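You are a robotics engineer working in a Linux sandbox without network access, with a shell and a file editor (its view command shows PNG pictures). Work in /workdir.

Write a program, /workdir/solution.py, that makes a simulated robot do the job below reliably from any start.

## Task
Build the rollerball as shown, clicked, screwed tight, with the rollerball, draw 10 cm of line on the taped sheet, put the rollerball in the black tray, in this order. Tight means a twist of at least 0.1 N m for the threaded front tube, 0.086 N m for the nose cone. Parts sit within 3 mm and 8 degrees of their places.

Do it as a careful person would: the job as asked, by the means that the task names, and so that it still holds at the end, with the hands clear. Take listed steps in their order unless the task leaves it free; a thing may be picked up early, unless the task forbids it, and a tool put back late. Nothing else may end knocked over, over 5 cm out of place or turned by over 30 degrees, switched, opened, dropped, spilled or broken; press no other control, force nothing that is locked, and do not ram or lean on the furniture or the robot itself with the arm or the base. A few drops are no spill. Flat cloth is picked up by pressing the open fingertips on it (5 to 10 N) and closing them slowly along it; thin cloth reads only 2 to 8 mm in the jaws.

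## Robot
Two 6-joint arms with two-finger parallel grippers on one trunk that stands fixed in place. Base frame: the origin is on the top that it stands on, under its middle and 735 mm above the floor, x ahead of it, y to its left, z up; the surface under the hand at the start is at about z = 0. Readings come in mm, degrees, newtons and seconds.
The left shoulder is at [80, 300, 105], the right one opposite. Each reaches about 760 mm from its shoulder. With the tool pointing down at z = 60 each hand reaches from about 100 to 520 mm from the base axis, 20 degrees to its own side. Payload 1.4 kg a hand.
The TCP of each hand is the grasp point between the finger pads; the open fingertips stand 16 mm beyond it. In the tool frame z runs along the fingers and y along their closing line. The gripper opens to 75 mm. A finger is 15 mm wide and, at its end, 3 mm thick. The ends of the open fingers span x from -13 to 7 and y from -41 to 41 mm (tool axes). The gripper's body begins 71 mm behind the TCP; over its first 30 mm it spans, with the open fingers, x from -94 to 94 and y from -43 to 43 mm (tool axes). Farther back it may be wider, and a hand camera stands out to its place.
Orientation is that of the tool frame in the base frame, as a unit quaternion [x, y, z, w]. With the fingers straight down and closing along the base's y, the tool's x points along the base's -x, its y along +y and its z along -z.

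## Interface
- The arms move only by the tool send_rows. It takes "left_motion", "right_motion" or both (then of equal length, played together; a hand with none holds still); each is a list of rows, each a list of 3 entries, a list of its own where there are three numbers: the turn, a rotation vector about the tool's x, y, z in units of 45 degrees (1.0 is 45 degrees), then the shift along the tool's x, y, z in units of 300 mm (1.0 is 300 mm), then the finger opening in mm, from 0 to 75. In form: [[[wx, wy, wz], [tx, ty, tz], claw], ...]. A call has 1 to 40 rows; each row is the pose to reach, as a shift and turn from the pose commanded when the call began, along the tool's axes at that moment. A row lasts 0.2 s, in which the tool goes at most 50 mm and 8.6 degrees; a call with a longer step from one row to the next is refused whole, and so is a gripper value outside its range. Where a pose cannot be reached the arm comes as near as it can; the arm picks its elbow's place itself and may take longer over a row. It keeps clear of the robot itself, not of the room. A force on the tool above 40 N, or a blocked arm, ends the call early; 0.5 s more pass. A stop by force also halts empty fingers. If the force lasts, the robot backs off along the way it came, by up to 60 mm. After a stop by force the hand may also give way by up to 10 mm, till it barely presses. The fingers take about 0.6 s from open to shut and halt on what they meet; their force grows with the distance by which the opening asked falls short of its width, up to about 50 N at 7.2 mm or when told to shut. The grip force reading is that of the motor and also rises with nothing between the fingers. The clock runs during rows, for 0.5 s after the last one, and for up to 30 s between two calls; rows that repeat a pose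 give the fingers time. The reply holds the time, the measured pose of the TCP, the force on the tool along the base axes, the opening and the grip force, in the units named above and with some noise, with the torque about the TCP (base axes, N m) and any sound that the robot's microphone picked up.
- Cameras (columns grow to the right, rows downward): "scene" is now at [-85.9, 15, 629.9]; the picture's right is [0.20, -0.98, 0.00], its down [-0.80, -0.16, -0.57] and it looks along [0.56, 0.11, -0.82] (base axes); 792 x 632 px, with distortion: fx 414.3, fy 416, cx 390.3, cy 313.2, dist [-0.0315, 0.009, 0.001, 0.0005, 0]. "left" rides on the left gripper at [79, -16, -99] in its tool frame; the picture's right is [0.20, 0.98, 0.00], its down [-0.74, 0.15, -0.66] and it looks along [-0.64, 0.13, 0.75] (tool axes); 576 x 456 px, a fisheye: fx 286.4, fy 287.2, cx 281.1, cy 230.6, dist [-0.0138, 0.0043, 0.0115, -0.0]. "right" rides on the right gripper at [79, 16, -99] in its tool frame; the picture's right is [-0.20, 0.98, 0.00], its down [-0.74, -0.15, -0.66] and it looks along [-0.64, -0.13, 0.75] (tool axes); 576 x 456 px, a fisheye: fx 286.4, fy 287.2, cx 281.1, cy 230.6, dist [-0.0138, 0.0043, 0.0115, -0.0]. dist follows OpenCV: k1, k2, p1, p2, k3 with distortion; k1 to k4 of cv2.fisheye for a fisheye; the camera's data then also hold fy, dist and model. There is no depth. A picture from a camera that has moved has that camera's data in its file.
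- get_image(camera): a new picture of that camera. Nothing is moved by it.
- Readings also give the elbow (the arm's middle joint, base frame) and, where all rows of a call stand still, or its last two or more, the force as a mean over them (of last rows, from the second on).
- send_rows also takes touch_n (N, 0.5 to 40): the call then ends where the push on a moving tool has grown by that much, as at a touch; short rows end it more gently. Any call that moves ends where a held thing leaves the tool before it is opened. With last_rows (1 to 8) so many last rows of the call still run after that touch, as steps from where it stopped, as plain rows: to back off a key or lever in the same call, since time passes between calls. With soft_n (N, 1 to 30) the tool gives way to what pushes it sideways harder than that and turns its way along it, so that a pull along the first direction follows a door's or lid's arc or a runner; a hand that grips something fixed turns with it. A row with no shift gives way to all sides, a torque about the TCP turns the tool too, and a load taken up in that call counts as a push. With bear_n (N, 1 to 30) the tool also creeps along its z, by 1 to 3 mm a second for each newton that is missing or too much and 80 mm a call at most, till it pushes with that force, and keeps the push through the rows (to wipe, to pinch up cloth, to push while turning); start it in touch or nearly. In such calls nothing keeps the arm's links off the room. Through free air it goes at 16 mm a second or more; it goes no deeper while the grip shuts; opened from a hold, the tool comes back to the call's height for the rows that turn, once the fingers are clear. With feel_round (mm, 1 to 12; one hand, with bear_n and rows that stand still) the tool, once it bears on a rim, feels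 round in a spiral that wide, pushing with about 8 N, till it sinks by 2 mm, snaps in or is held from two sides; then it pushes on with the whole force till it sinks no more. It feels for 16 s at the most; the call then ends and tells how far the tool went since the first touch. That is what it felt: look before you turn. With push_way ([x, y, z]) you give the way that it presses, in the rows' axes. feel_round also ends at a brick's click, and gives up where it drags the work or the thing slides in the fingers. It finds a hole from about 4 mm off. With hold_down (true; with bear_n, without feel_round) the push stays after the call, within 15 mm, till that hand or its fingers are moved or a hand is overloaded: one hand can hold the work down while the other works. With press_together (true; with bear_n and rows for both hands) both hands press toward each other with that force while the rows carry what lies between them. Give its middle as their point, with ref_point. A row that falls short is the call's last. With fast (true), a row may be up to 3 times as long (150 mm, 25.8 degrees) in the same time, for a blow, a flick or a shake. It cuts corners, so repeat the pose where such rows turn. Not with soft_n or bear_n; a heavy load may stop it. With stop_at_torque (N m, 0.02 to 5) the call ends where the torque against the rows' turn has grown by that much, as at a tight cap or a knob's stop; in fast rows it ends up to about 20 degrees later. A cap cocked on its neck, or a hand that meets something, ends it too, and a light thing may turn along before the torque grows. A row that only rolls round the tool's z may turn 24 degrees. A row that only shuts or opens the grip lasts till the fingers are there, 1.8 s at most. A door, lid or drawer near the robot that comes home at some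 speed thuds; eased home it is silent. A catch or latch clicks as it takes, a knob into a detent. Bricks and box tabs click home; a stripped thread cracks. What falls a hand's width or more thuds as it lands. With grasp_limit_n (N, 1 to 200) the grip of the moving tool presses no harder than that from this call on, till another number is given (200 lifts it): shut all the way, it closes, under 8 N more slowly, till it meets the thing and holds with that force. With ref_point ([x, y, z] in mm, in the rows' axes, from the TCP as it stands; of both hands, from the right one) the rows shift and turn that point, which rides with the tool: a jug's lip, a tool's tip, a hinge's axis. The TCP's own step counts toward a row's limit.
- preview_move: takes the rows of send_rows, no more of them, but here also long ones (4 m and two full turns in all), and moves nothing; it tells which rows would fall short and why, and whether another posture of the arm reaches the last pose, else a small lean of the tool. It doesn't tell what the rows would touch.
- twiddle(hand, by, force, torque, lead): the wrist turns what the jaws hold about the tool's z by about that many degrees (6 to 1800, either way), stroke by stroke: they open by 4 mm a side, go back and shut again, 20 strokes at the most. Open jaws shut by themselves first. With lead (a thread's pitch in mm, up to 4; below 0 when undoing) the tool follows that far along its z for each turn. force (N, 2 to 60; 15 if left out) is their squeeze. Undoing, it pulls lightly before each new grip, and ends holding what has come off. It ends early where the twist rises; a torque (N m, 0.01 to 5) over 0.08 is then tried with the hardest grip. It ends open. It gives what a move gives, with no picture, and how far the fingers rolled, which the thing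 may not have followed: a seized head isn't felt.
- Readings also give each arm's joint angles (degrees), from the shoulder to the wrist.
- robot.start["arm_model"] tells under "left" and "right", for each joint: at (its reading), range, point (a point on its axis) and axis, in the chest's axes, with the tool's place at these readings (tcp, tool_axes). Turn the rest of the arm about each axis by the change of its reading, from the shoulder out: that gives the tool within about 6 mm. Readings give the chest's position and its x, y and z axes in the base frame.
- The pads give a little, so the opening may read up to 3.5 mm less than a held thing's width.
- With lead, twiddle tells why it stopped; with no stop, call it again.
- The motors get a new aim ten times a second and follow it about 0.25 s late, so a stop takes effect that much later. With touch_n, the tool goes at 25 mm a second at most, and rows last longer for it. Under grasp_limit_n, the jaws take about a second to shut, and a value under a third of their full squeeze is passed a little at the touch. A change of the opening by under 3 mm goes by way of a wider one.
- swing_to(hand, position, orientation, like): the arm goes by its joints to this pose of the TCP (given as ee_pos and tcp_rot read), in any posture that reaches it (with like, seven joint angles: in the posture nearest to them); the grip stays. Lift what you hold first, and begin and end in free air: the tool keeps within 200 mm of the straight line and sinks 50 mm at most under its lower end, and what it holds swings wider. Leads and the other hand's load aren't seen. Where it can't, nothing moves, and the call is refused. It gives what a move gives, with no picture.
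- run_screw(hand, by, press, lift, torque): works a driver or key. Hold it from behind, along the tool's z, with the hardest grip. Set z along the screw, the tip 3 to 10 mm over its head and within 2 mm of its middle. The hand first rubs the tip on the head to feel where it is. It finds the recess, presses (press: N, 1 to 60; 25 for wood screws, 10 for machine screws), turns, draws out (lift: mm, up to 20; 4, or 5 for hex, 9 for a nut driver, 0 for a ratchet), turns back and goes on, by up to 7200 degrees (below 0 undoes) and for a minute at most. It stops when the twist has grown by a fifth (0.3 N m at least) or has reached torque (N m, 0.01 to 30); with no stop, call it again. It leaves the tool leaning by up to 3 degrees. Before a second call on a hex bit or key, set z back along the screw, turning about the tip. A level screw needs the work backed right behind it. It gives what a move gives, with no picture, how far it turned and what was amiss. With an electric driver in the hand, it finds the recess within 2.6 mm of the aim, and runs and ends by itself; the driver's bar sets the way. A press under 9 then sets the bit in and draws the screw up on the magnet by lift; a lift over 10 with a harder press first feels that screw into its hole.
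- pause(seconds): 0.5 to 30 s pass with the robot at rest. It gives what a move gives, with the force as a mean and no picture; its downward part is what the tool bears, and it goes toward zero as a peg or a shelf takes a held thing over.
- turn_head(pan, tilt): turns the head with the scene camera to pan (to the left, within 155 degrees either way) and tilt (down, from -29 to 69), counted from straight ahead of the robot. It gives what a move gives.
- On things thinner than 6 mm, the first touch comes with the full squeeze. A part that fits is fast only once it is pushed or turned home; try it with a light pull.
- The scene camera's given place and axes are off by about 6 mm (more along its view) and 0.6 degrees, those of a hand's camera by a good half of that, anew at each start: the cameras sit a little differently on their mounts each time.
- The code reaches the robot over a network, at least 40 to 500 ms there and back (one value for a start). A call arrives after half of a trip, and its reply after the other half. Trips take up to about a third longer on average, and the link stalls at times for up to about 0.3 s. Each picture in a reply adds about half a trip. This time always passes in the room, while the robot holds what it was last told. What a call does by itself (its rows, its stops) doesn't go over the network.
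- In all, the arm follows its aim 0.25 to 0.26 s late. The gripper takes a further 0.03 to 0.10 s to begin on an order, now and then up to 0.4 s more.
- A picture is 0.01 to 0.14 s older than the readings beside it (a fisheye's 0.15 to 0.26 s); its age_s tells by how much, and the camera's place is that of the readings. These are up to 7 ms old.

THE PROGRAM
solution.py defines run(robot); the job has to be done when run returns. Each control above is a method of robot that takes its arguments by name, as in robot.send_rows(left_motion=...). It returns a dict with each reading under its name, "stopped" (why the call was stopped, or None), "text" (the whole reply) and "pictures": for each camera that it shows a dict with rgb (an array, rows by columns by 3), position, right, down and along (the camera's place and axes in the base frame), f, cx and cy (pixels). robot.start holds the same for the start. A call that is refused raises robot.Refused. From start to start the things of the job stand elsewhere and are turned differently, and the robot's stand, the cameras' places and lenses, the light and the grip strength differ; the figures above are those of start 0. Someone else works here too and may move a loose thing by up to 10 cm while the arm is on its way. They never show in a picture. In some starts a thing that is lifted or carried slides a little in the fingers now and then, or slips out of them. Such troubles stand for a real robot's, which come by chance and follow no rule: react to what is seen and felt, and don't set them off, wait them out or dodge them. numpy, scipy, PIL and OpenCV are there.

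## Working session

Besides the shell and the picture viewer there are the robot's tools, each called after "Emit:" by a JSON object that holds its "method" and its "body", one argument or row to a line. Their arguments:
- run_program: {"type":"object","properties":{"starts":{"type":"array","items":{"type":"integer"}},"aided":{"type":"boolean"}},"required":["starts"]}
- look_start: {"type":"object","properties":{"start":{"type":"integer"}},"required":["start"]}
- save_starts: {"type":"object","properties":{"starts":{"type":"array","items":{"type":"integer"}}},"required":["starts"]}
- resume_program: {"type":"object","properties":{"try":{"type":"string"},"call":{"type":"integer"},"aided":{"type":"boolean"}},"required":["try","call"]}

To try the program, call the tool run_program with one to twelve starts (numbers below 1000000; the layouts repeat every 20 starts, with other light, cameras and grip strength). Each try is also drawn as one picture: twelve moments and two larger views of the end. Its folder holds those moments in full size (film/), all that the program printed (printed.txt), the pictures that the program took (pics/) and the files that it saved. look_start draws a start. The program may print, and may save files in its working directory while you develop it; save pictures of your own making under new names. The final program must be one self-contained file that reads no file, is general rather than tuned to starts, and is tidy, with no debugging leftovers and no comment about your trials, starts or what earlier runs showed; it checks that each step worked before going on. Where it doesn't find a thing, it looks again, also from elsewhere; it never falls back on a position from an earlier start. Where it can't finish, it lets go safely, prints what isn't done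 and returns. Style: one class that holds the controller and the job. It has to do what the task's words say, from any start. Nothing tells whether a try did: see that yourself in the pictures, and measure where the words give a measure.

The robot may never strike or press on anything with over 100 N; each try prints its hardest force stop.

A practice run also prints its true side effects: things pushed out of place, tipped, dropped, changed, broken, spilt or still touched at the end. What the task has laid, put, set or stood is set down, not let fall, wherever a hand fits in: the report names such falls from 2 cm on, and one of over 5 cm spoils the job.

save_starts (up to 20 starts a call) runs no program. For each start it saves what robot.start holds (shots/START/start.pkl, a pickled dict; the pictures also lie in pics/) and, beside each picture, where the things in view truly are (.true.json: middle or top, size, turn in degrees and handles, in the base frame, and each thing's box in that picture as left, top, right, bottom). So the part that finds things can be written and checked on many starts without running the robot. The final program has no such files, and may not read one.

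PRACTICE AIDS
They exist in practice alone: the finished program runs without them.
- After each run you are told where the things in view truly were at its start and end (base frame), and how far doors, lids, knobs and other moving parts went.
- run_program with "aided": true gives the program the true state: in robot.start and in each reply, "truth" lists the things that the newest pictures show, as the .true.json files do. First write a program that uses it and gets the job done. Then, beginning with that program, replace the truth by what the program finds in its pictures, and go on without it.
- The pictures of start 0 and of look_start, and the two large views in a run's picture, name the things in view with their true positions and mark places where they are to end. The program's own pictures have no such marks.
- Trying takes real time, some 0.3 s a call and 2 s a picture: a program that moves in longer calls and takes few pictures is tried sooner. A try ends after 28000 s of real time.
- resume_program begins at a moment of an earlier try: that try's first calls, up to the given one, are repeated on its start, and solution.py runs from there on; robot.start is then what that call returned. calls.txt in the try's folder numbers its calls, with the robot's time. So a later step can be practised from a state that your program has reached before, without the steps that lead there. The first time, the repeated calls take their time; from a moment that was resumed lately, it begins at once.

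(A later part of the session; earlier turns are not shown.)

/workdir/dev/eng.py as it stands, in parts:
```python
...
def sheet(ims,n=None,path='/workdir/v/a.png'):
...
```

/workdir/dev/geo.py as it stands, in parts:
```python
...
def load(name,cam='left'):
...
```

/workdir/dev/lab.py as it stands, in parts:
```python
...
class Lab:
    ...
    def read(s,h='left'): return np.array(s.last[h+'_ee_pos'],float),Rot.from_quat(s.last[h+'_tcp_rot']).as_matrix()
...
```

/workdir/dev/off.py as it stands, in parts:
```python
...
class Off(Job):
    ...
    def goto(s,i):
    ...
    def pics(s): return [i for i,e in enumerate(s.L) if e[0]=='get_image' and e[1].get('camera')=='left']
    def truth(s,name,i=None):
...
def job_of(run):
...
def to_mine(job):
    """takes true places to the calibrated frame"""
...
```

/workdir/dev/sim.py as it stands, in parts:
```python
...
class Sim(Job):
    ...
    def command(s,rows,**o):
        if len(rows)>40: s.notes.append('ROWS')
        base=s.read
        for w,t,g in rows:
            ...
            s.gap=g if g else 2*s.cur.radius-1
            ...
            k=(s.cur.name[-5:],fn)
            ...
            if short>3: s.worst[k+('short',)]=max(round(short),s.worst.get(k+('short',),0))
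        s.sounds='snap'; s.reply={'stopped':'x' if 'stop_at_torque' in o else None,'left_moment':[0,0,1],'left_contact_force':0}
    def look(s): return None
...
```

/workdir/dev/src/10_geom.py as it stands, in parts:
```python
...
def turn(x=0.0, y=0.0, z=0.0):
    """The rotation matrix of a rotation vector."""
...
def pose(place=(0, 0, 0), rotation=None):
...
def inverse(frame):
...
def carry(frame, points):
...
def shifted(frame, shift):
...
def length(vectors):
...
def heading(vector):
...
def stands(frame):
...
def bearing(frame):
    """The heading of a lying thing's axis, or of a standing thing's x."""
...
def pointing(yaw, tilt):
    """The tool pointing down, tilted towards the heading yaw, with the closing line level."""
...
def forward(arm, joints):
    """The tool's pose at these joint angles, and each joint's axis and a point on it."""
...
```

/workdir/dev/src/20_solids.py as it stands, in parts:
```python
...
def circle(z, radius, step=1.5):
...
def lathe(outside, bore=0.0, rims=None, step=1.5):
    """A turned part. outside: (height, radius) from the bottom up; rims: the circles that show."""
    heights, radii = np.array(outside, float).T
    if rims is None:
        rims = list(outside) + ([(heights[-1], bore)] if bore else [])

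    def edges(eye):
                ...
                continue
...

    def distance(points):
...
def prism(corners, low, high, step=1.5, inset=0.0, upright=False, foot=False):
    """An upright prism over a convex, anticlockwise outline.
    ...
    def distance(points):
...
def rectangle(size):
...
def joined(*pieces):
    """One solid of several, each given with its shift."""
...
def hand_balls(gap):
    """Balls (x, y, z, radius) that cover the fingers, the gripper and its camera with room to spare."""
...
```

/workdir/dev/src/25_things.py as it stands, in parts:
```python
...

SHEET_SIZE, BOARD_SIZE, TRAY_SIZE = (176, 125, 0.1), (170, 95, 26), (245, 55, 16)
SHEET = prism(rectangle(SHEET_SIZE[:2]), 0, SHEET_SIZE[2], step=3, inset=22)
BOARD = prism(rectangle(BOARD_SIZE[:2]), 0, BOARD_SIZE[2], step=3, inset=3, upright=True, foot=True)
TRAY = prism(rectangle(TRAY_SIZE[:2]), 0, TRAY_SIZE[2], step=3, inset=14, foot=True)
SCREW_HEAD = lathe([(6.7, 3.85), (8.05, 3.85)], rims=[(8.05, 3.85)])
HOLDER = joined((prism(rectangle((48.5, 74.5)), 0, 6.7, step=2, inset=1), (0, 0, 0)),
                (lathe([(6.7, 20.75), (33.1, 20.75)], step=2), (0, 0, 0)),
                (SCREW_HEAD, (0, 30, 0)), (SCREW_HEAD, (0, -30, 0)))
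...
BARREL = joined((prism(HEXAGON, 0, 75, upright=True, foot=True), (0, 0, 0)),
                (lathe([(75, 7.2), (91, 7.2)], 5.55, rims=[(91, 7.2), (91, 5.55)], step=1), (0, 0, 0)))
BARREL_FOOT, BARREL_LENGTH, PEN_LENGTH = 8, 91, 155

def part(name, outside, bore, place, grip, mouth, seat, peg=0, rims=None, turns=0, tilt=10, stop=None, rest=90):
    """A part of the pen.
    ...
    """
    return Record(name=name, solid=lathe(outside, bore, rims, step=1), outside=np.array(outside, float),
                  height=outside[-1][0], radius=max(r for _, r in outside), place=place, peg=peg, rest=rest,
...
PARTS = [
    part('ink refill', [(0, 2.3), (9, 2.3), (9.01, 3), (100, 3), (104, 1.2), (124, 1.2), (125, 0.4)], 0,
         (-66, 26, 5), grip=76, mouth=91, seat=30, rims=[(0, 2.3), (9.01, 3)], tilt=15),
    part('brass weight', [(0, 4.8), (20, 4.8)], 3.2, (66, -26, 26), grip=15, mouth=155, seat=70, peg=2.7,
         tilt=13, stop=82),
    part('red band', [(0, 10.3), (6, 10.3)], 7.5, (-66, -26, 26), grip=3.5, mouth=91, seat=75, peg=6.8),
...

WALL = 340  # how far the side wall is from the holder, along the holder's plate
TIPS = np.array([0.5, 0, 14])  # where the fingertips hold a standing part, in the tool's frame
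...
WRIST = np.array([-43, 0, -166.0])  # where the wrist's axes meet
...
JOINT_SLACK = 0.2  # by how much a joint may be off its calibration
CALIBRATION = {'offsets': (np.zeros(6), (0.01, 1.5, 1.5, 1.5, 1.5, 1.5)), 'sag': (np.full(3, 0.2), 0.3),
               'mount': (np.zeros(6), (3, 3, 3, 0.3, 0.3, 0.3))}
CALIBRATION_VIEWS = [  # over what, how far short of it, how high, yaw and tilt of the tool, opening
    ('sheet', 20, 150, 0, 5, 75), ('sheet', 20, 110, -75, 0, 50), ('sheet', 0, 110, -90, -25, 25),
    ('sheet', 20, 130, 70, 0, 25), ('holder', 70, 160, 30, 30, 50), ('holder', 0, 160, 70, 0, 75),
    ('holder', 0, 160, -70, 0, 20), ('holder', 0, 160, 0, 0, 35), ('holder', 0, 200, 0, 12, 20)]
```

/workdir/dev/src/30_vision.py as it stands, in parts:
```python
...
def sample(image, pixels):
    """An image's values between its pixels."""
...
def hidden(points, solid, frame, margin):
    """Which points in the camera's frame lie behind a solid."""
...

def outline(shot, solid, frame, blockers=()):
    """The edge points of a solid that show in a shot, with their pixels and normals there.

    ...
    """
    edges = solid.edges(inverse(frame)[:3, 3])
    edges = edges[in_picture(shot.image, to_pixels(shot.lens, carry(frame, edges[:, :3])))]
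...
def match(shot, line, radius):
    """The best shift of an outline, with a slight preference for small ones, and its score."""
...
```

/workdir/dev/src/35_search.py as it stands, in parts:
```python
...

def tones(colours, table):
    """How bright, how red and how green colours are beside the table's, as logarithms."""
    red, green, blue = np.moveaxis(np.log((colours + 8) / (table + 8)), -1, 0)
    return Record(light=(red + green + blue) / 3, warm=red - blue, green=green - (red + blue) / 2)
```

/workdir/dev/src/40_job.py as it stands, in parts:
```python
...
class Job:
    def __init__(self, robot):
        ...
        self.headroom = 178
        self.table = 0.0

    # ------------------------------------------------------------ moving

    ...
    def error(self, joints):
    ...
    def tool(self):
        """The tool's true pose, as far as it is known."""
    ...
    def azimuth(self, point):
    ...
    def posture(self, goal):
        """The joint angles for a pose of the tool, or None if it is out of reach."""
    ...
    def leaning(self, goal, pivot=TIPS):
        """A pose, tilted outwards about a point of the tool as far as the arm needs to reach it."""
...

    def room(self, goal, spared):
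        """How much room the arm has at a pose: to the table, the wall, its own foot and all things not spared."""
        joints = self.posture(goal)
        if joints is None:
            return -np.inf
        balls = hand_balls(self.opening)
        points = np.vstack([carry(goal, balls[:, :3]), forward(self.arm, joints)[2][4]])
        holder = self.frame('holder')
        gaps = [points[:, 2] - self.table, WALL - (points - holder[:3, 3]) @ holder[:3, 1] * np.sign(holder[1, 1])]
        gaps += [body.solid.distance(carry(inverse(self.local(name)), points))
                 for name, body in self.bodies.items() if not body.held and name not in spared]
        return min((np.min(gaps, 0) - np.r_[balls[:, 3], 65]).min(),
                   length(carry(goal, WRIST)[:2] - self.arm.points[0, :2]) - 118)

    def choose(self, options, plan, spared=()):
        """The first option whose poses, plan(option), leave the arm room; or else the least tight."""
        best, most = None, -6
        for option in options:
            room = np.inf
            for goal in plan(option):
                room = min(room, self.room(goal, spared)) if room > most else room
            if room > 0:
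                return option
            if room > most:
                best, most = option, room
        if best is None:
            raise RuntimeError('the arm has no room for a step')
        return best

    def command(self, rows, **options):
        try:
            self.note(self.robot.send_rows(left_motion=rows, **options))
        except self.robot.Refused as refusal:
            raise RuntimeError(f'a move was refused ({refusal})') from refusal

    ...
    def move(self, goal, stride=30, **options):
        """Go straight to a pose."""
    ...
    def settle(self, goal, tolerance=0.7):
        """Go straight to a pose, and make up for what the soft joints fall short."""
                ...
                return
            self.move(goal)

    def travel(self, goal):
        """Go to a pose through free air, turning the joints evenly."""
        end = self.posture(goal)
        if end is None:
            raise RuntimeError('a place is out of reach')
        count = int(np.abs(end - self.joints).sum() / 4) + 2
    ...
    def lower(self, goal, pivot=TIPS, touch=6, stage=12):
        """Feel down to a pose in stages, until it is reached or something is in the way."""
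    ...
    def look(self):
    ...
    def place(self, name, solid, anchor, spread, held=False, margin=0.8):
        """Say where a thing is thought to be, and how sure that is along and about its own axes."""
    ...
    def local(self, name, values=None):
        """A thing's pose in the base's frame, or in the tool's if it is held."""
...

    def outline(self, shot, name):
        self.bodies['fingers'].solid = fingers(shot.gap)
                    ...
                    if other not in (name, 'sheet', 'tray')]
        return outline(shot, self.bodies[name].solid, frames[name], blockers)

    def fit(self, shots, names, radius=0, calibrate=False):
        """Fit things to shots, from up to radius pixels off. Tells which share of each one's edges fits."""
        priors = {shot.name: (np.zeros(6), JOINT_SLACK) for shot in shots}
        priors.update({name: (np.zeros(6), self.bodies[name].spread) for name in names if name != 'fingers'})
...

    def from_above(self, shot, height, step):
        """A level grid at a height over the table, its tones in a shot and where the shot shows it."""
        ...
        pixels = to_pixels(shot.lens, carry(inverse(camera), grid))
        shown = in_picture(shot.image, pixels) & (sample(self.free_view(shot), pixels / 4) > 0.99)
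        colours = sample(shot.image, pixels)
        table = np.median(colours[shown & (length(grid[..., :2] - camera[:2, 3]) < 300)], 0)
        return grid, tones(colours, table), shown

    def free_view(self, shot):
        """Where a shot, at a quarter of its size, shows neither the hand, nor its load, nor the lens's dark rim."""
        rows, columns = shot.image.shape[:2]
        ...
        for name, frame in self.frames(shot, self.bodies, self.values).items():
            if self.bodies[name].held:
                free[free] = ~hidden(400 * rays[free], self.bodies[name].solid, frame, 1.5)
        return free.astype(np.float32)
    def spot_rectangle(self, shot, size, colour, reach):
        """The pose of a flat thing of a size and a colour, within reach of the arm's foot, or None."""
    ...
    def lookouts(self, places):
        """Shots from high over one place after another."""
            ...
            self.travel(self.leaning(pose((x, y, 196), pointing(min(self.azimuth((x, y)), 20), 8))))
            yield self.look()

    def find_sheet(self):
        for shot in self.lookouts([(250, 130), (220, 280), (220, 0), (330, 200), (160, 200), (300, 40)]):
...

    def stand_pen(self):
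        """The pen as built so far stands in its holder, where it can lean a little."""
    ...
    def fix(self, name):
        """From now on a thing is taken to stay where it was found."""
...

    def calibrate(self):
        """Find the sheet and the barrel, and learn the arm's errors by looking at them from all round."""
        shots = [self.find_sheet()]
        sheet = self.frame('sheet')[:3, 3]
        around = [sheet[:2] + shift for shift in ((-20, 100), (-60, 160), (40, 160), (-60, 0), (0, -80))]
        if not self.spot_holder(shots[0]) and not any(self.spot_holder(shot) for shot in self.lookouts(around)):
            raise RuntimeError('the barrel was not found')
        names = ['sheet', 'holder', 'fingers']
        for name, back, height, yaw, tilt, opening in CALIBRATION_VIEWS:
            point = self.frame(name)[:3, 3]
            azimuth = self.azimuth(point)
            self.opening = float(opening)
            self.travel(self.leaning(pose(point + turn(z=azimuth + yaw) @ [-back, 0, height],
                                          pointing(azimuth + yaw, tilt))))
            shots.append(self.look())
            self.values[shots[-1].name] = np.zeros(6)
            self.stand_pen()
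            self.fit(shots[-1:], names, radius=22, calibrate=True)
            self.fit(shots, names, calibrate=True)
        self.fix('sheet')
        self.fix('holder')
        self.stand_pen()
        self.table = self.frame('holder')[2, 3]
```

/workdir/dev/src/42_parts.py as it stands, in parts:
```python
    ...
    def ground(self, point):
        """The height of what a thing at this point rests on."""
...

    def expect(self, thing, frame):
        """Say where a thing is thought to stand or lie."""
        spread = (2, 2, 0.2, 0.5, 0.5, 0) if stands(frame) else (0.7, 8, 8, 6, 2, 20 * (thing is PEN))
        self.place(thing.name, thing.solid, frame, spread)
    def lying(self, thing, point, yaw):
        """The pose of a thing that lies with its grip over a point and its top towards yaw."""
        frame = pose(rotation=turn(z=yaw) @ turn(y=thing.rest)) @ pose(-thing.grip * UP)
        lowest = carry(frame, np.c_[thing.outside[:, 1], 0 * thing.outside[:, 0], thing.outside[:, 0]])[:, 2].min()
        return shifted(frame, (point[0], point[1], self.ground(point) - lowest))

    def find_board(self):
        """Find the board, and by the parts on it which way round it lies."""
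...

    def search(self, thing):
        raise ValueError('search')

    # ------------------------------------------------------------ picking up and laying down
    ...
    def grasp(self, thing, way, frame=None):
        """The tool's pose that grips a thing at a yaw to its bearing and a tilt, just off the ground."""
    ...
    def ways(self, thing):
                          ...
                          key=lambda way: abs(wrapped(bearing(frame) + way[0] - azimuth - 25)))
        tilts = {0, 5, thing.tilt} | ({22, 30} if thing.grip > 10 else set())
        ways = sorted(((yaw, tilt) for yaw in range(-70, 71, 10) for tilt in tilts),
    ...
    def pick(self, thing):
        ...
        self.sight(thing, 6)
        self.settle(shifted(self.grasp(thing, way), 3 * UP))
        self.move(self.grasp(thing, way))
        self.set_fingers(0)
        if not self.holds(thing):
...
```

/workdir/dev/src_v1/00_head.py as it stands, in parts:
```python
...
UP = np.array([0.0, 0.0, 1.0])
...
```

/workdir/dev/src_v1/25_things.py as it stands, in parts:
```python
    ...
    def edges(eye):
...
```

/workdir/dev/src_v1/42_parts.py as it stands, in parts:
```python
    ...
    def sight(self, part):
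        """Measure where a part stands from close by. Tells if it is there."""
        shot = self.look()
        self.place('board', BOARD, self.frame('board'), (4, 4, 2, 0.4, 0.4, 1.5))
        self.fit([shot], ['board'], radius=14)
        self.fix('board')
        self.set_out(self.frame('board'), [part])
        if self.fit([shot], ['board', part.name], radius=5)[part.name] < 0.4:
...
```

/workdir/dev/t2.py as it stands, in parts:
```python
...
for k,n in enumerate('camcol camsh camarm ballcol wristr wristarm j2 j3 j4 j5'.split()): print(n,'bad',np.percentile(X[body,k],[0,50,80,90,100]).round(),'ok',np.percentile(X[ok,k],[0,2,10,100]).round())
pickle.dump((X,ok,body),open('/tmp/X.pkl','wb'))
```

View /workdir/v/a.png

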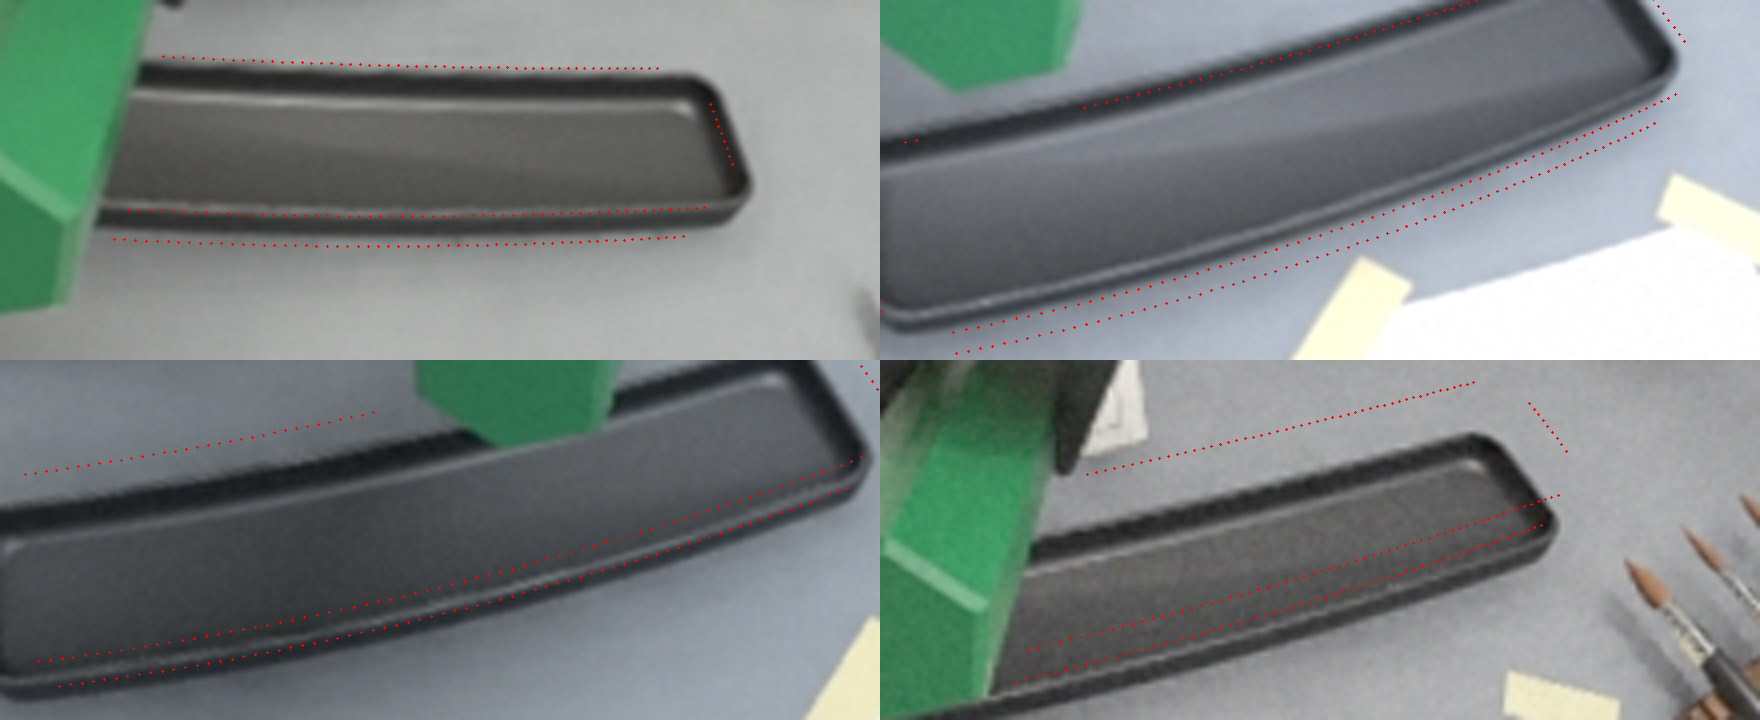

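```bash
cd /workdir/dev; cat > t5.py <<'E'
from off import *
import off
off.JOINT_SLACK=0.8
for run in sys.argv[1:]:
    job=job_of(run); job.bodies.pop('rollerball'); M=to_mine(job); P=job.pics()
    print(run,*(job.values[k] for k in CALIBRATION),'table',round(job.table,1))
    for i in P[:1]+P[10:11]+[i for i in P if i>330][-5:]:
        shot=job.goto(i); t=job.truth('tray'); job.values[shot.name]=np.zeros(6); o=[]
        job.place('tray',prism(rectangle((243,52)),0,12,step=3,inset=14),M@pose((*t.get('top',t.get('centre'))[:2],0),turn(z=t['yaw'])),0)
        for n in ('sheet','holder','tray'):
            l=job.outline(shot,n)
            if len(l.points)>40: s,v=match(shot,l,22); o+=[n,s,round(v,2)]
        print(' ',i,shot.joints.round(),*o)
E
python3 t5.py 029_start107 029_start102 029_start101
```

```text
029_start107 [ 0.   -0.91 -0.09  0.5   0.61  1.42] [0.43 0.38 0.21] [ 0.82 -0.99 -5.82 -0.01  0.02  0.78] table -0.2
  3 [42.  0. 87. 84. 90.  0.] sheet [ 2 -1] 0.76 holder [ 2 -1] 0.63 tray [ 0 -5] 0.79
  25 [  6. -13.  98.  86.  89.  -2.] sheet [ 5 -5] 0.64 holder [ 6 -6] 0.7 tray [ 6 -9] 0.76
  347 [  51.   26.   95.   63.   60. -102.] sheet [-2 -3] 0.59 holder [ 4 -5] 0.48
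  355 [  50.   25.   88.   71.   60. -104.] sheet [-1 -1] 0.63 holder [ 4 -3] 0.46 tray [-7  0] 0.54
  365 [47. 18. 86. 76. 89. 44.] sheet [ 2 -2] 0.77 holder [ 1 -1] 0.72 tray [ 1 -2] 0.75
  367 [34. 18. 65. 86. 89. -1.] sheet [ 4 -3] 0.76 tray [ 0 -7] 0.68
  370 [ 32.  32.  78.  56.  61. -68.] sheet [ 1 -9] 0.58 tray [-1 -8] 0.62
029_start102 [-0.   -0.93 -0.95 -3.45 -0.9   0.53] [0.35 0.21 0.4 ] [ 2.5   3.38 -6.2  -0.18  0.18  0.22] table 0.6
  3 [42.  1. 86. 84. 90. -0.] sheet [1 1] 0.79 holder [1 1] 0.64 tray [ 1 -5] 0.81
  25 [-7. -1. 90. 86. 91. -0.] sheet [ 4 -5] 0.71 holder [ 4 -5] 0.61 tray [ 1 -9] 0.77
  369 [  37.   24.   90.   76.   62. -104.] sheet [0 0] 0.68 holder [2 0] 0.49
  379 [34. 22. 81. 81. 91. 32.] sheet [ 0 -1] 0.78 holder [ 0 -1] 0.73 tray [2 0] 0.72
  381 [22. 20. 64. 84. 91. -0.] sheet [ 4 -2] 0.82 tray [ 3 -2] 0.64
  384 [  6.  24.  92.  60.  62. -73.] sheet [ 0 -5] 0.74 holder [ 0 -5] 0.64 tray [-4  1] 0.65
  392 [  1.  21.  85.  72.  63. -78.] sheet [-1 -5] 0.77 holder [-2 -5] 0.68 tray [-3 -2] 0.71
029_start101 [ 0.   -1.48 -0.19 -1.58  0.4   0.92] [0.44 0.21 0.43] [-0.13  3.16 -0.57  0.34  0.4  -0.12] table 0.2
  3 [42.  1. 86. 85. 90. -0.] sheet [2 2] 0.77 holder [2 3] 0.62 tray [-2 -1] 0.79
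  25 [-7. -0. 87. 86. 90. -1.] sheet [ 4 -6] 0.69 holder [ 5 -7] 0.59 tray [ 6 -9] 0.75
  347 [ 55.  23. 101.  57. 120.  89.] sheet [5 1] 0.49 holder [-2  2] 0.5 tray [2 2] 0.66
  351 [ 55.  20.  96.  65. 120.  89.] sheet [4 3] 0.56 holder [-1  3] 0.46 tray [2 2] 0.64
  362 [35. 20. 82. 79. 90. 32.] sheet [2 1] 0.8 holder [2 2] 0.71 tray [1 1] 0.7
  364 [22. 21. 63. 84. 90. -1.] sheet [ 6 -2] 0.75 tray [ 2 -5] 0.72
  367 [ 21.  23.  93.  50.  64. -61.] sheet [ 3 -6] 0.68 holder [  4 -10] 0.57 tray [1 5] 0.67
```

```bash
cd /workdir/dev; python3 - <<'E'
import pickle,numpy as np
X,ok,body=pickle.load(open('/tmp/X.pkl','rb'))
for a,c,w in((72,0,100),(72,80,100),(72,86,100)):
    p=(X[:,2]>a)&(X[:,0]>c)&(X[:,4]>w); print(a,c,w,'missed',(p&body).sum(),'lost',(~p&ok).sum())
def sub(f,a,b):
    s=open(f).read(); assert a in s,(f,a); open(f,'w').write(s.replace(a,b,1))
f='src/40_job.py'; s=open(f).read(); a=s.index('    def room('); b=s.index('    def command(')
s=s[:a]+'''    def room(self, goal, spared):
        """How much room the arm has at a pose: to itself, the table, the wall and all things not spared."""
        joints = self.posture(goal)
        if joints is None:
            return -np.inf
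        tool, _, (foot, shoulder, elbow, _, wrist, _) = forward(self.arm, joints)
        camera = carry(tool, self.mount[:3, 3])
        to_itself = min(length(np.linspace(shoulder, elbow, 30) - camera).min() - 74, length(foot + 40 * UP - camera) - 84,
                        length((carry(tool, WRIST) - foot)[:2]) - 112)
        balls = hand_balls(self.opening)
        points = np.vstack([carry(goal, balls[:, :3]), carry(self.error(joints), wrist)])
        holder = self.frame('holder')
        gaps = [points[:, 2] - self.table, WALL - (points - holder[:3, 3]) @ holder[:3, 1] * np.sign(holder[1, 1])]
        gaps += [body.solid.distance(carry(inverse(self.local(name)), points))
                 for name, body in self.bodies.items() if not body.held and name not in spared]
        radii = np.r_[balls[:, 3], 55]
        return min(to_itself - self.caution, (np.min(gaps, 0) - radii - self.caution * (radii > 10)).min())

    def choose(self, options, plan, spared=()):
        """The first option whose poses, plan(option), leave the arm room; or else the least tight."""
        best, most = None, -8 - self.caution
        for option in options:
            room = np.inf
            for goal in plan(option):
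                room = min(room, self.room(goal, spared)) if room > most else room
            if room > 0:
                return option
            if room > most:
                best, most = option, room
        if best is None:
            raise RuntimeError('the arm has no room for a step')
        return best

'''+s[b:]
open(f,'w').write(s)
sub(f,"        self.table = 0.0\n","        self.table = 0.0\n        self.caution = 0  # the extra room that the arm keeps after a trouble\n")
sub(f,'''            self.move(goal)

    def travel''','''            self.move(goal)
            if length(self.reply['left_contact_force']) > 14:
                break
        if length(carry(goal, TIPS) - carry(self.tool(), TIPS)) > 4 + tolerance:
            raise RuntimeError('the hand did not get to its place')

    def travel''')
sub(f,'''    def from_above(''','''    def best_of(self, shot, name, frames, radius):
        """Move a thing to that one of several poses whose outline fits a shot best. Tells how well."""
        body, scores = self.bodies[name], []
        self.values[name] = np.zeros(6)
        for body.anchor in frames:
            line = self.outline(shot, name)
            scores.append(match(shot, line, radius)[1] * (len(line.points) > 25))
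        body.anchor = frames[np.argmax(scores)]
        return max(scores)

    def from_above(''')
sub(f,'''            yield self.look()
''','''            shot = self.look()
            if 'holder' in self.bodies:
                self.fit([shot], ['sheet', 'holder'], radius=14)
            yield shot
''')
s=open(f).read(); a=s.index('    def find_sheet('); b=s.index('    def stand_pen(')
s=s[:a]+'''    def spot_sheet(self, shot):
        """Look for the white sheet. Tells if it was found."""
        frame = self.spot_rectangle(shot, SHEET_SIZE, lambda tone: np.clip(tone.light, -0.1, 0.6), 450)
        if frame is None:
            return False
        self.place('sheet', SHEET, frame, (30, 30, 1.5, 0, 0, 10))
        return self.fit([shot], ['sheet', 'fingers'], radius=22, calibrate=True)['sheet'] > 0.5

    def spot_holder(self, shot):
        """Look for the green barrel in its holder. Tells if it was found."""
        grid, tone, shown = self.from_above(shot, 65, 1.5)
        _, _, stats, middles = cv2.connectedComponentsWithStats(((tone.green > 0.22) & shown).astype(np.uint8))
        frames = [pose((*grid[0, 0, :2] + 1.5 * middles[k, ::-1], self.frame('sheet')[2, 3]), turn(z=yaw))
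                  for k in np.argsort(-stats[:, 4])[1:5] if stats[k, 4] > 80 for yaw in range(0, 180, 10)]
        if frames:
            self.place('holder', HOLDER, frames[0], (30, 30, 1.5, 0, 0, 10), margin=0.3)
            self.best_of(shot, 'holder', frames, 14)
            if self.fit([shot], ['holder'], radius=14)['holder'] > 0.4:
                return True
            del self.bodies['holder']
        return False

'''+s[b:]
a=s.index('    def calibrate(')
s=s[:a]+'''    def calibrate(self):
        """Find the sheet and the barrel, and learn the arm's errors by looking at them from all round."""
        self.values.update(offsets=np.zeros(6), sag=np.zeros(3), mount=np.zeros(6))
        self.bodies, self.slack = {}, np.zeros(6)
        first = next((shot for shot in self.lookouts(self.first_looks) if self.spot_sheet(shot)), None)
        if first is None:
            raise RuntimeError('the taped sheet was not found')
        around = self.frame('sheet')[:2, 3] + np.array([(-20, 100), (-60, 160), (40, 160), (-60, 0), (0, -80)])
        if not self.spot_holder(first) and not any(self.spot_holder(shot) for shot in self.lookouts(around)):
            raise RuntimeError('the barrel was not found')
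        shots, names = [first], ['sheet', 'holder', 'fingers']
        for name, back, height, yaw, tilt, opening in CALIBRATION_VIEWS:
            point = self.frame(name)[:3, 3]
            yaw += self.azimuth(point)
            self.opening = float(opening)
            self.travel(self.leaning(pose(point + turn(z=yaw) @ [-back, 0, height], pointing(yaw, tilt))))
            self.slack = np.zeros(6)
            self.stand_pen()
            shot = self.look()
            if self.fit([shot], names, radius=22, calibrate=True)[name] > 0.4:
                shots.append(shot)
            self.fit(shots, names, calibrate=True)
        if len(shots) < len(CALIBRATION_VIEWS) - 1:
            raise RuntimeError('the pictures of the sheet and the barrel do not agree')
        self.fix('sheet')
        self.fix('holder')
        self.stand_pen()
        self.table = self.frame('holder')[2, 3]
'''
s=s.replace("        self.table = 0.0\n","        self.table = 0.0\n        self.first_looks = cycle_of([(250, 130), (220, 280), (220, 0), (330, 200), (160, 200), (300, 40)])\n".replace("cycle_of([","iter([").replace("40)])","40)] * 2)"))
open(f,'w').write(s)
f='src/25_things.py'
sub(f,"TRAY = prism(rectangle(TRAY_SIZE[:2]), 0, TRAY_SIZE[2], step=3, inset=14, foot=True)","TRAY = prism(rectangle(TRAY_SIZE[:2]), 0, TRAY_SIZE[2], step=3, inset=12)")
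sub(f,"(245, 55, 16)","(243, 53, 12)")
sub(f,"WALL = 340  # how far the side wall is from the holder, along the holder's plate","WALL = 330  # how far the arm may go from the holder, along its plate, towards the side wall")
sub('src/42_parts.py',"({22, 30} if thing.grip > 10 else set())","({22, 30, 40, 50} if thing.grip > 10 else set())")
E
(python3 sim.py "[4,1,13,0,2]" & python3 sim.py "[7,12,5,15,19]"; wait); for r in "116 76 88" "118 90 95"; do set -- $r; python3 lg.py 029_start$1 $2 $3 band | cut -c1-70 | paste - - ; done
```

```text
72 0 100 missed 1 lost 26
72 80 100 missed 1 lost 26
72 86 100 missed 0 lost 28
76 n8 263.3 311.7 196.0 F 1.9 1.2 2.8 g 36.3 	77 n6 262.8 311.3 59.0 F 0.0 -0.1 1.2 g 36.3 
78 img ('d band', 265.0, 315.0, 29.0, 0, -66.0)	79 n2 264.5 314.4 43.5 F 0.6 -1.0 0.8 g 36.3 
80 img ('d band', 265.0, 315.0, 29.0, 0, -66.0)	81 n2 265.3 314.3 42.6 F 0.8 0.3 7.6 g 36.3 
82 n2 265.2 314.8 42.3 F 0.8 -1.7 12.9 g 36.3 	83 n2 265.5 314.2 42.2 F -2.8 -1.1 13.9 g 36.3 
84 n2 265.5 314.2 41.7 F -3.3 -2.6 20.0 g 36.3 	85 n2 265.5 314.5 41.7 F -2.0 -1.7 18.6 g 36.3 
86 n2 264.7 314.8 39.6 F -2.2 -3.8 24.7 g 36.0 	87 n3 265.5 315.7 39.7 F -2.5 -0.7 24.5 g 19.5 grasp 
90 n2 260.3 435.1 42.3 F -1.2 1.0 7.1 g 36.6 	91 n2 260.4 435.4 42.3 F 0.2 0.1 8.7 g 36.6 
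92 n2 260.2 435.7 42.3 F -0.9 -0.9 7.5 g 36.6 	93 n2 259.8 435.6 41.3 F 0.1 0.5 20.3 g 36.6 
94 n3 261.1 436.2 41.3 F -0.1 -1.1 20.7 g 19.6 grasp 	Traceback (most recent call last):
  File "/workdir/dev/sim.py", line 53, in <module>
    j=Sim(truth(n)); j.go(); print(n,*dict.fromkeys(j.notes),j.worst,flush=True)
                     ~~~~^^
  File "/workdir/dev/sim.py", line 47, in go
    for p in PARTS: s.cur=p; s.fit_part(p)
                             ~~~~~~~~~~^^^
  File "<string>", line 1149, in fit_part
  File "<string>", line 1037, in fetch
  File "<string>", line 980, in pick
  File "<string>", line 664, in fly
  File "<string>", line 628, in settle
  File "<string>", line 60, in length
    return sqrt(add.reduce(s, axis=axis, keepdims=keepdims))
                ~~~~~~~~~~^^^^^^^^^^^^^^^^^^^^^^^^^^^^^^^^^
numpy.exceptions.AxisError: axis -1 is out of bounds for array of dimension 0
Traceback (most recent call last):
  File "/workdir/dev/sim.py", line 53, in <module>
    j=Sim(truth(n)); j.go(); print(n,*dict.fromkeys(j.notes),j.worst,flush=True)
                     ~~~~^^
  File "/workdir/dev/sim.py", line 47, in go
    for p in PARTS: s.cur=p; s.fit_part(p)
                             ~~~~~~~~~~^^^
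  File "<string>", line 1149, in fit_part
  File "<string>", line 1037, in fetch
  File "<string>", line 980, in pick
  File "<string>", line 664, in fly
  File "<string>", line 628, in settle
  File "<string>", line 60, in length
numpy.exceptions.AxisError: axis -1 is out of bounds for array of dimension 0
```

```bash
cd /workdir/dev; python3 - <<'E'
def sub(f,a,b):
    s=open(f).read(); assert a in s,(f,a); open(f,'w').write(s.replace(a,b,1))
sub('sim.py',"'left_contact_force':0}","'left_contact_force':[0,0,0]}")
f='src/40_job.py'
sub(f,"if length(self.reply['left_contact_force']) > 14:","if length(self.reply['left_contact_force']) > 7:")
sub(f,"> 4 + tolerance:","> 6 + tolerance:")
sub(f,'''    def outline(self, shot, name):''','''    def outline(self, shot, name, edges=None):''')
sub(f,"return outline(shot, self.bodies[name].solid, frames[name], blockers)","return outline(shot, self.bodies[name].solid, frames[name], blockers, edges)")
sub(f,'''        table = np.median(colours[shown & (length(grid[..., :2] - camera[:2, 3]) < 300)], 0)
        return grid, tones(colours, table), shown''','''        self.table_colour = np.median(colours[shown & (length(grid[..., :2] - camera[:2, 3]) < 300)], 0)
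        return grid, tones(colours, self.table_colour), shown''')
f='src/30_vision.py'
sub(f,'''def outline(shot, solid, frame, blockers=()):
    """The edge points of a solid that show in a shot, with their pixels and normals there.''','''def outline(shot, solid, frame, blockers=(), edges=None):
    """The points on a solid's edges, or on other lines given, that show in a shot, with pixels and normals.''')
sub(f,"edges = solid.edges(inverse(frame)[:3, 3])","edges = solid.edges(inverse(frame)[:3, 3]) if edges is None else edges")
f='src/42_parts.py'
sub(f,'''        self.settle(shifted(self.grasp(thing, way), 3 * UP))
        self.move(self.grasp(thing, way))
''','''        self.settle(shifted(self.grasp(thing, way), 4 * UP))
        self.lower(self.grasp(thing, way), touch=4)
        if self.reply['left_contact_force'][2] > 6:
            self.move(shifted(self.tool(), self.reply['left_contact_force'][2] / 6 * UP))
''')
f='src/25_things.py'
sub(f,'''    return Record(name=name, solid=lathe(outside, bore, rims, step=1), outside=np.array(outside, float),''','''    heights, radii = np.array(outside, float).T
    skin = [circle(z, np.interp(z, heights, radii)) for z in np.linspace(0.2, 0.75, 4) * heights[-1]]
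    skin += [circle(heights[-1], (radii[-1] + bore) / 2, 0.5)] * bool(bore)
    return Record(name=name, solid=lathe(outside, bore, rims, step=1), skin=np.vstack(skin), outside=np.array(outside, float),''')
E
(python3 sim.py "[4,1,13,0,2,7,12,5,15,19]" > /tmp/o1 2>&1 &) ; cat > t6.py <<'E'
from off import *
R={}
for s in (100,101,102,104,105,107,110,113,116,118,119):
    job=job_of(f'029_start{s}'); P=job.pics(); job.i=P[9]; job.find_board(); shot=job.goto(job.i); job.values[shot.name]=job.slack
    for p in PARTS:
        if (s,p.name) in((113,'nose cone'),(116,'nose cone'),(118,'white ring')): continue
        job.fit([shot],[p.name],radius=2); l=job.outline(shot,p.name,p.skin)
        if len(l.points)>5: t=tones(np.median(sample(shot.image,l.pixels),0),job.table_colour); R.setdefault(p.name,[]).append([t.light,t.warm,t.green,match(shot,job.outline(shot,p.name),1)[1]])
for k,v in R.items(): print(k,len(v),np.min(v,0),np.median(v,0),np.max(v,0))
E
python3 t6.py; cat /tmp/o1
```

```text
ink refill 11 [-0.83 -0.03 -0.03  0.24] [-0.54  0.03 -0.    0.4 ] [-0.28  0.37  0.04  0.69]
brass weight 11 [-0.5   0.16  0.03  0.48] [-0.23  0.76  0.15  0.51] [0.51 0.87 0.18 0.8 ]
red band 11 [-0.93  0.81 -0.44  0.5 ] [-0.54  0.96 -0.38  0.57] [-0.32  1.09 -0.35  0.65]
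threaded front tube 11 [-1.03 -0.31  0.44  0.45] [-0.7  -0.19  0.49  0.55] [-0.61 -0.05  0.53  0.66]
black grip sleeve 11 [-1.   -0.04 -0.03  0.49] [-0.78 -0.01 -0.02  0.59] [-0.53  0.1   0.02  0.71]
white ring 10 [-0.09  0.03 -0.01  0.77] [ 0.37  0.1  -0.    0.8 ] [0.52 0.18 0.01 0.84]
nose cone 9 [-0.83  0.29 -0.05  0.41] [-0.62  0.35 -0.04  0.58] [-0.43  0.5  -0.01  0.62]
4 fill.pick#63t40 band.pick#3t10 tube.pick#2t12 {}
1 fill.pick#55t40 band.pick#34t0 {}
13 fill.pick#55t40 band.pick#15t5 cone.pick#3t0 cone.put_on#1 {}
0 ight.pick#4t13 band.pick#1t10 {}
2 fill.pick#9t22 ight.pick#4t13 band.pick#19t5 cone.pick#3t12 {}
7 fill.pick#31t30 band.pick#34t0r-5 {(' band', 'pick'): -5, (' band', 'put_on'): -5}
12 fill.pick#55t40 band.pick#15t5 {}
5 ight.pick#2t13 ring.pick#1t10 cone.pick#4t12 {}
15 band.pick#30t0 {}
19 ball.stroke#1t112 {}
```

```bash
cd /workdir/dev; python3 - <<'E'
def sub(f,a,b):
    s=open(f).read(); assert a in s,(f,a); open(f,'w').write(s.replace(a,b,1))
f='src/25_things.py'; s=open(f).read(); a=s.index('def part('); b=s.index('WALL = ')
s=s[:a]+'''def part(name, colour, outside, bore, place, peg, grip, tilt, mouth, seat, stop=None, turns=0, rims=None, rest=90):
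    """A part of the pen.

    colour: its tones beside the table's; rest: its tilt when it lies.
    place: where it stands, in the board's frame; peg: the radius of the peg there.
    grip: how far up it the fingertips hold it; tilt: the hand's tilt to it that reaches over the pen.
    Heights along the pen: its lower end meets the rim that it must pass at mouth, is let go at stop
    and ends at seat. The threads have a lead of 1 mm.
    """
    heights, radii = np.array(outside, float).T
    skin = [circle(z, np.interp(z, heights, radii)) for z in np.linspace(0.2, 0.75, 4) * heights[-1]]
    skin += [circle(heights[-1], (radii[-1] + bore) / 2, 0.5)] * bool(bore)
    return Record(name=name, colour=colour, solid=lathe(outside, bore, rims, step=1), skin=np.vstack(skin),
                  side=np.c_[radii, 0 * radii, heights], height=heights[-1], radius=radii.max(), rest=rest, place=place,
                  peg=peg, grip=grip, tilt=tilt, mouth=mouth, stop=stop or seat + turns, seat=seat, turns=turns)


GREEN = (-0.7, -0.19, 0.49)
PARTS = [
    part('ink refill', (-0.5, 0.1, 0), [(0, 2.3), (9, 2.3), (9.01, 3), (100, 3), (104, 1.2), (124, 1.2), (125, 0.4)], 0,
         (-66, 26, 5), peg=0, grip=76, tilt=15, mouth=91, seat=30, rims=[(0, 2.3), (9.01, 3)]),
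    part('brass weight', (-0.1, 0.7, 0.15), [(0, 4.8), (20, 4.8)], 3.2,
         (66, -26, 26), peg=2.7, grip=15, tilt=13, mouth=155, seat=70, stop=82),
    part('red band', (-0.55, 0.96, -0.38), [(0, 10.3), (6, 10.3)], 7.5,
         (-66, -26, 26), peg=6.8, grip=3.5, tilt=10, mouth=91, seat=75),
    part('threaded front tube', GREEN, [(0, 10.3), (12, 10.3), (13.5, 5.1), (51, 5.1)], 3.4,
         (-22, 26, 26), peg=6.5, grip=5.5, tilt=12, mouth=155, seat=81, turns=4, rest=97),
    part('black grip sleeve', (-0.8, 0, 0), [(0, 9.6), (26, 9.6)], 5.5,
         (22, 26, 26), peg=4.8, grip=12, tilt=12, mouth=132, seat=94),
    part('white ring', (0.35, 0.1, 0), [(0, 8.8), (5, 8.8)], 5.5,
         (-22, -26, 26), peg=4.8, grip=3.3, tilt=10, mouth=132, seat=120),
    part('nose cone', (-0.35, 0.2, -0.03), [(0, 8.8), (8, 8.8), (25, 2.7)], 1.3,
         (22, -26, 26), peg=4.5, grip=4.5, tilt=12, mouth=155, seat=124.5, turns=4.5,
         rims=[(0, 8.8), (25, 2.7), (25, 1.3)], rest=106),
]
REFILL = PARTS[0]
PEGS = joined(*((lathe([(0, part.peg), (10, part.peg)]), part.place) for part in PARTS if part.peg))
PEN = Record(name='rollerball', colour=GREEN, skin=np.vstack([circle(z, 10.4) for z in range(10, 70, 10)]),
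             solid=joined((BARREL, (0, 0, 0)), *((part.solid, part.seat * UP) for part in PARTS)),
             side=np.array([(9.7, 0, 0)]), height=PEN_LENGTH, radius=10.4, rest=90, grip=54)

'''+s[b:]
open(f,'w').write(s)
f='src/35_search.py'; s=open(f).read(); a=s.index('def tones(')
s=s[:a]+'''def tones(colours, table):
    """How bright, how red and how green colours are beside the table's, as logarithms."""
    red, green, blue = np.moveaxis(np.log((colours + 8) / (table + 8)), -1, 0)
    return Record(light=(red + green + blue) / 3, warm=red - blue, green=green - (red + blue) / 2)


def patches(tone, shown):
    """The patches of cells whose colour stands out from their surroundings, as masks."""
    planes = np.clip(128 + np.dstack([60 * tone.light, 80 * tone.warm, 160 * tone.green]), 0, 255).astype(np.uint8)
    odd = length(cv2.GaussianBlur(planes.astype(np.float32), (0, 0), 0.8) - cv2.medianBlur(planes, 41)) > 13
    odd = cv2.morphologyEx((odd & shown).astype(np.uint8), cv2.MORPH_CLOSE, np.ones((3, 3)))
    count, labels, stats, _ = cv2.connectedComponentsWithStats(odd)
    return [labels == k for k in range(1, count) if stats[k, 4] > 18]


'''
open(f,'w').write(s)
f='src/40_job.py'
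sub(f,"def from_above(self, shot, height, step):","def from_above(self, shot, height, step, covers=()):")
sub(f,"self.free_view(shot)","self.free_view(shot, covers)")
sub(f,'''    def free_view(self, shot):
        """Where a shot, at a quarter of its size, shows neither the hand, nor its load, nor the lens's dark rim."""''','''    def free_view(self, shot, covers):
        """Where a shot, at a quarter of its size, is free of the hand, its load, other covers and the lens's rim."""''')
sub(f,'''            if self.bodies[name].held:
                free[free] = ~hidden(400 * rays[free], self.bodies[name].solid, frame, 1.5)''','''            if self.bodies[name].held or name in covers:
                free[free] = ~hidden(1000 * rays[free], self.bodies[name].solid, frame, 1.5)''')
f='src/42_parts.py'
sub(f,"lowest = carry(frame, np.c_[thing.outside[:, 1], 0 * thing.outside[:, 0], thing.outside[:, 0]])[:, 2].min()\n        return shifted(frame, (point[0], point[1], self.ground(point) - lowest))","return shifted(frame, (point[0], point[1], self.ground(point) - carry(frame, thing.side)[:, 2].min()))")
sub(f,'''    def expect(self, thing, frame):
        """Say where a thing is thought to stand or lie."""
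        spread = (2, 2, 0.2, 0.5, 0.5, 0) if stands(frame) else (0.7, 8, 8, 6, 2, 20 * (thing is PEN))''','''    def expect(self, thing, frame, doubt=2):
        """Say where a thing is thought to stand or lie."""
        spread = (doubt, doubt, 0.1, 0.3, 0.3, 0) if stands(frame) else (0.3, 10, 10, 12, 1, 20 * (thing is PEN))''')
sub(f,'''    def search(self, thing):
        raise ValueError('search')
''','''    def likeness(self, shot, thing):
        """How well a thing, where it is thought to be, agrees with a shot in its edges and its colour."""
        skin = self.outline(shot, thing.name, thing.skin).pixels
        if len(skin) < 6:
            return 0.0
        tone = tones(np.median(sample(shot.image, skin), 0), self.table_colour)
        strange = length((np.array([tone.light, tone.warm, tone.green]) - thing.colour) / (0.5, 0.3, 0.12))
        return match(shot, self.outline(shot, thing.name), 1)[1] - 0.15 * max(strange - 1, 0)

    def guesses(self, shot, thing):
        """For each patch in a shot that might be a thing, the poses in which it might stand or lie there."""
        covers = set(self.bodies) - {thing.name, 'sheet', 'board', 'tray'}
        grid, tone, shown = self.from_above(shot, 8, 1.5, covers)
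        eye = self.camera(shot, self.values)[:3, 3]
        for patch in patches(tone, shown & (length(grid[..., :2] - self.arm.points[0, :2]) < 500)):
            middle = grid[patch].mean(0)
            axis = np.linalg.eigh(np.cov(grid[patch].T))[1][:, -1]
            extent, size = np.ptp(grid[patch] @ axis), np.hypot(thing.height, 2 * thing.radius)
            if not 0.3 * size < extent < 1.6 * size + 20:
                continue
            raised = middle + (eye - middle) * BOARD_SIZE[2] / (eye - middle)[2]
            point = raised if self.ground(raised) > self.table else middle
            yaws = heading(axis) + (np.array([0, -3, 3, 180, 177, 183]) if size > 50 else np.arange(0, 360, 24))
            frames = [self.lying(thing, point + turn(z=yaw)[:, 0] * (thing.grip - thing.height / 2), yaw) for yaw in yaws]
            yield frames + [pose((*point[:2], self.ground(point)))] * (size < 100)

    def search(self, thing):
        """Look all over the table for a thing that is not where it was expected."""
        last = self.frame(thing.name)[:3, 3]
        self.misses.append(last)
        self.find_board()
        places = self.frame('holder')[:2, 3] + np.array([(x, y) for x in (-50, 30, 110) for y in (-130, -30, 70, 170)])
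        places = places[length(places - self.arm.points[0, :2]) > 190]
        best, found = 0.25, None
        for shot in self.lookouts(places[np.argsort(length(places - last[:2]))]):
            for frames in self.guesses(shot, thing):
                self.expect(thing, frames[0])
                self.best_of(shot, thing.name, frames, 12)
                self.expect(thing, self.frame(thing.name), doubt=10)
                self.fit([shot], [thing.name], radius=12, steady=True)
                frame = self.frame(thing.name)
                score = self.likeness(shot, thing) - 0.1 * sum(length(frame[:3, 3] - miss) < 6 for miss in self.misses)
                print('   guess', frame[:3, 3].round(), round(frame[2, 2], 1), round(bearing(frame)), round(score, 2))
                if score > best:
                    best, found = score, frame
            if best > 0.45:
                break
        self.expect(thing, pose(last) if found is None else found, doubt=5)
        if found is None:
            raise RuntimeError(f'the {thing.name} was not found')
''')
f='src/40_job.py'
sub(f,"def fit(self, shots, names, radius=0, calibrate=False):","def fit(self, shots, names, radius=0, calibrate=False, steady=False):")
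sub(f,"priors = {shot.name: (np.zeros(6), JOINT_SLACK) for shot in shots}","priors = {} if steady else {shot.name: (np.zeros(6), JOINT_SLACK) for shot in shots}")
sub(f,"        self.table = 0.0\n","        self.table = 0.0\n        self.misses = []  # where the thing in hand was expected and not found\n")
E
cat > t7.py <<'E'
from off import *
import off,time
def tryit(job,thing,i,c):
    shot=job.goto(i); job.fit([shot],['sheet','holder'],radius=14); R=[]
    for frames in job.guesses(shot,thing):
        job.expect(thing,frames[0]); job.best_of(shot,thing.name,frames,12); job.expect(thing,job.frame(thing.name),doubt=10); job.fit([shot],[thing.name],radius=12,steady=True)
        f=job.frame(thing.name); R.append((round(job.likeness(shot,thing),2),round(length(carry(f,thing.height/2*UP)-c)),'S' if stands(f) else round(bearing(f))))
    R.sort(key=lambda r:-r[0]); t=[r for r in R if r[1]<12]; w=[r for r in R if r[1]>=12]
    return f"n{len(R)} {t[0] if t else '-'} x{w[0][0] if w else ''}"
if __name__=='__main__':
  for s,thing,key,nb in eval(sys.argv[1]):
    job=job_of(f'029_start{s}'); P=job.pics(); job.i=P[9]; job.find_board(); M=to_mine(job); out=[]; t0=time.time()
    for p in PARTS[:nb]: del job.bodies[p.name]
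    job.built=PARTS[:nb]; job.stand_pen()
    for i in P[-5:]:
        job.i=i; c=carry(M,job.truth(key)['centre']); c=c+[0,-32,0] if 0 else c
        if thing is PEN: c=carry(M,job.truth('front tube')['centre'])*.47+.53*c
        out.append(tryit(job,thing,i,c))
    print(s,key,*out,round(time.time()-t0),sep=' | ')
E
python3 t7.py "[(113,PARTS[6],'cone',0),(116,PARTS[6],'cone',6)]" & python3 t7.py "[(118,PARTS[5],'white',5),(119,PEN,'rollerball',7)]"; wait
```

```text
Traceback (most recent call last):
  File "/workdir/dev/t7.py", line 18, in <module>
    out.append(tryit(job,thing,i,c))
               ~~~~~^^^^^^^^^^^^^^^
  File "/workdir/dev/t7.py", line 5, in tryit
    for frames in job.guesses(shot,thing):
                  ~~~~~~~~~~~^^^^^^^^^^^^
  File "src", line 971, in guesses
TypeError: can't multiply sequence by non-int of type 'numpy.bool'
Traceback (most recent call last):
  File "/workdir/dev/t7.py", line 18, in <module>
    out.append(tryit(job,thing,i,c))
               ~~~~~^^^^^^^^^^^^^^^
  File "/workdir/dev/t7.py", line 5, in tryit
    for frames in job.guesses(shot,thing):
                  ~~~~~~~~~~~^^^^^^^^^^^^
  File "src", line 971, in guesses
TypeError: can't multiply sequence by non-int of type 'numpy.bool'
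```

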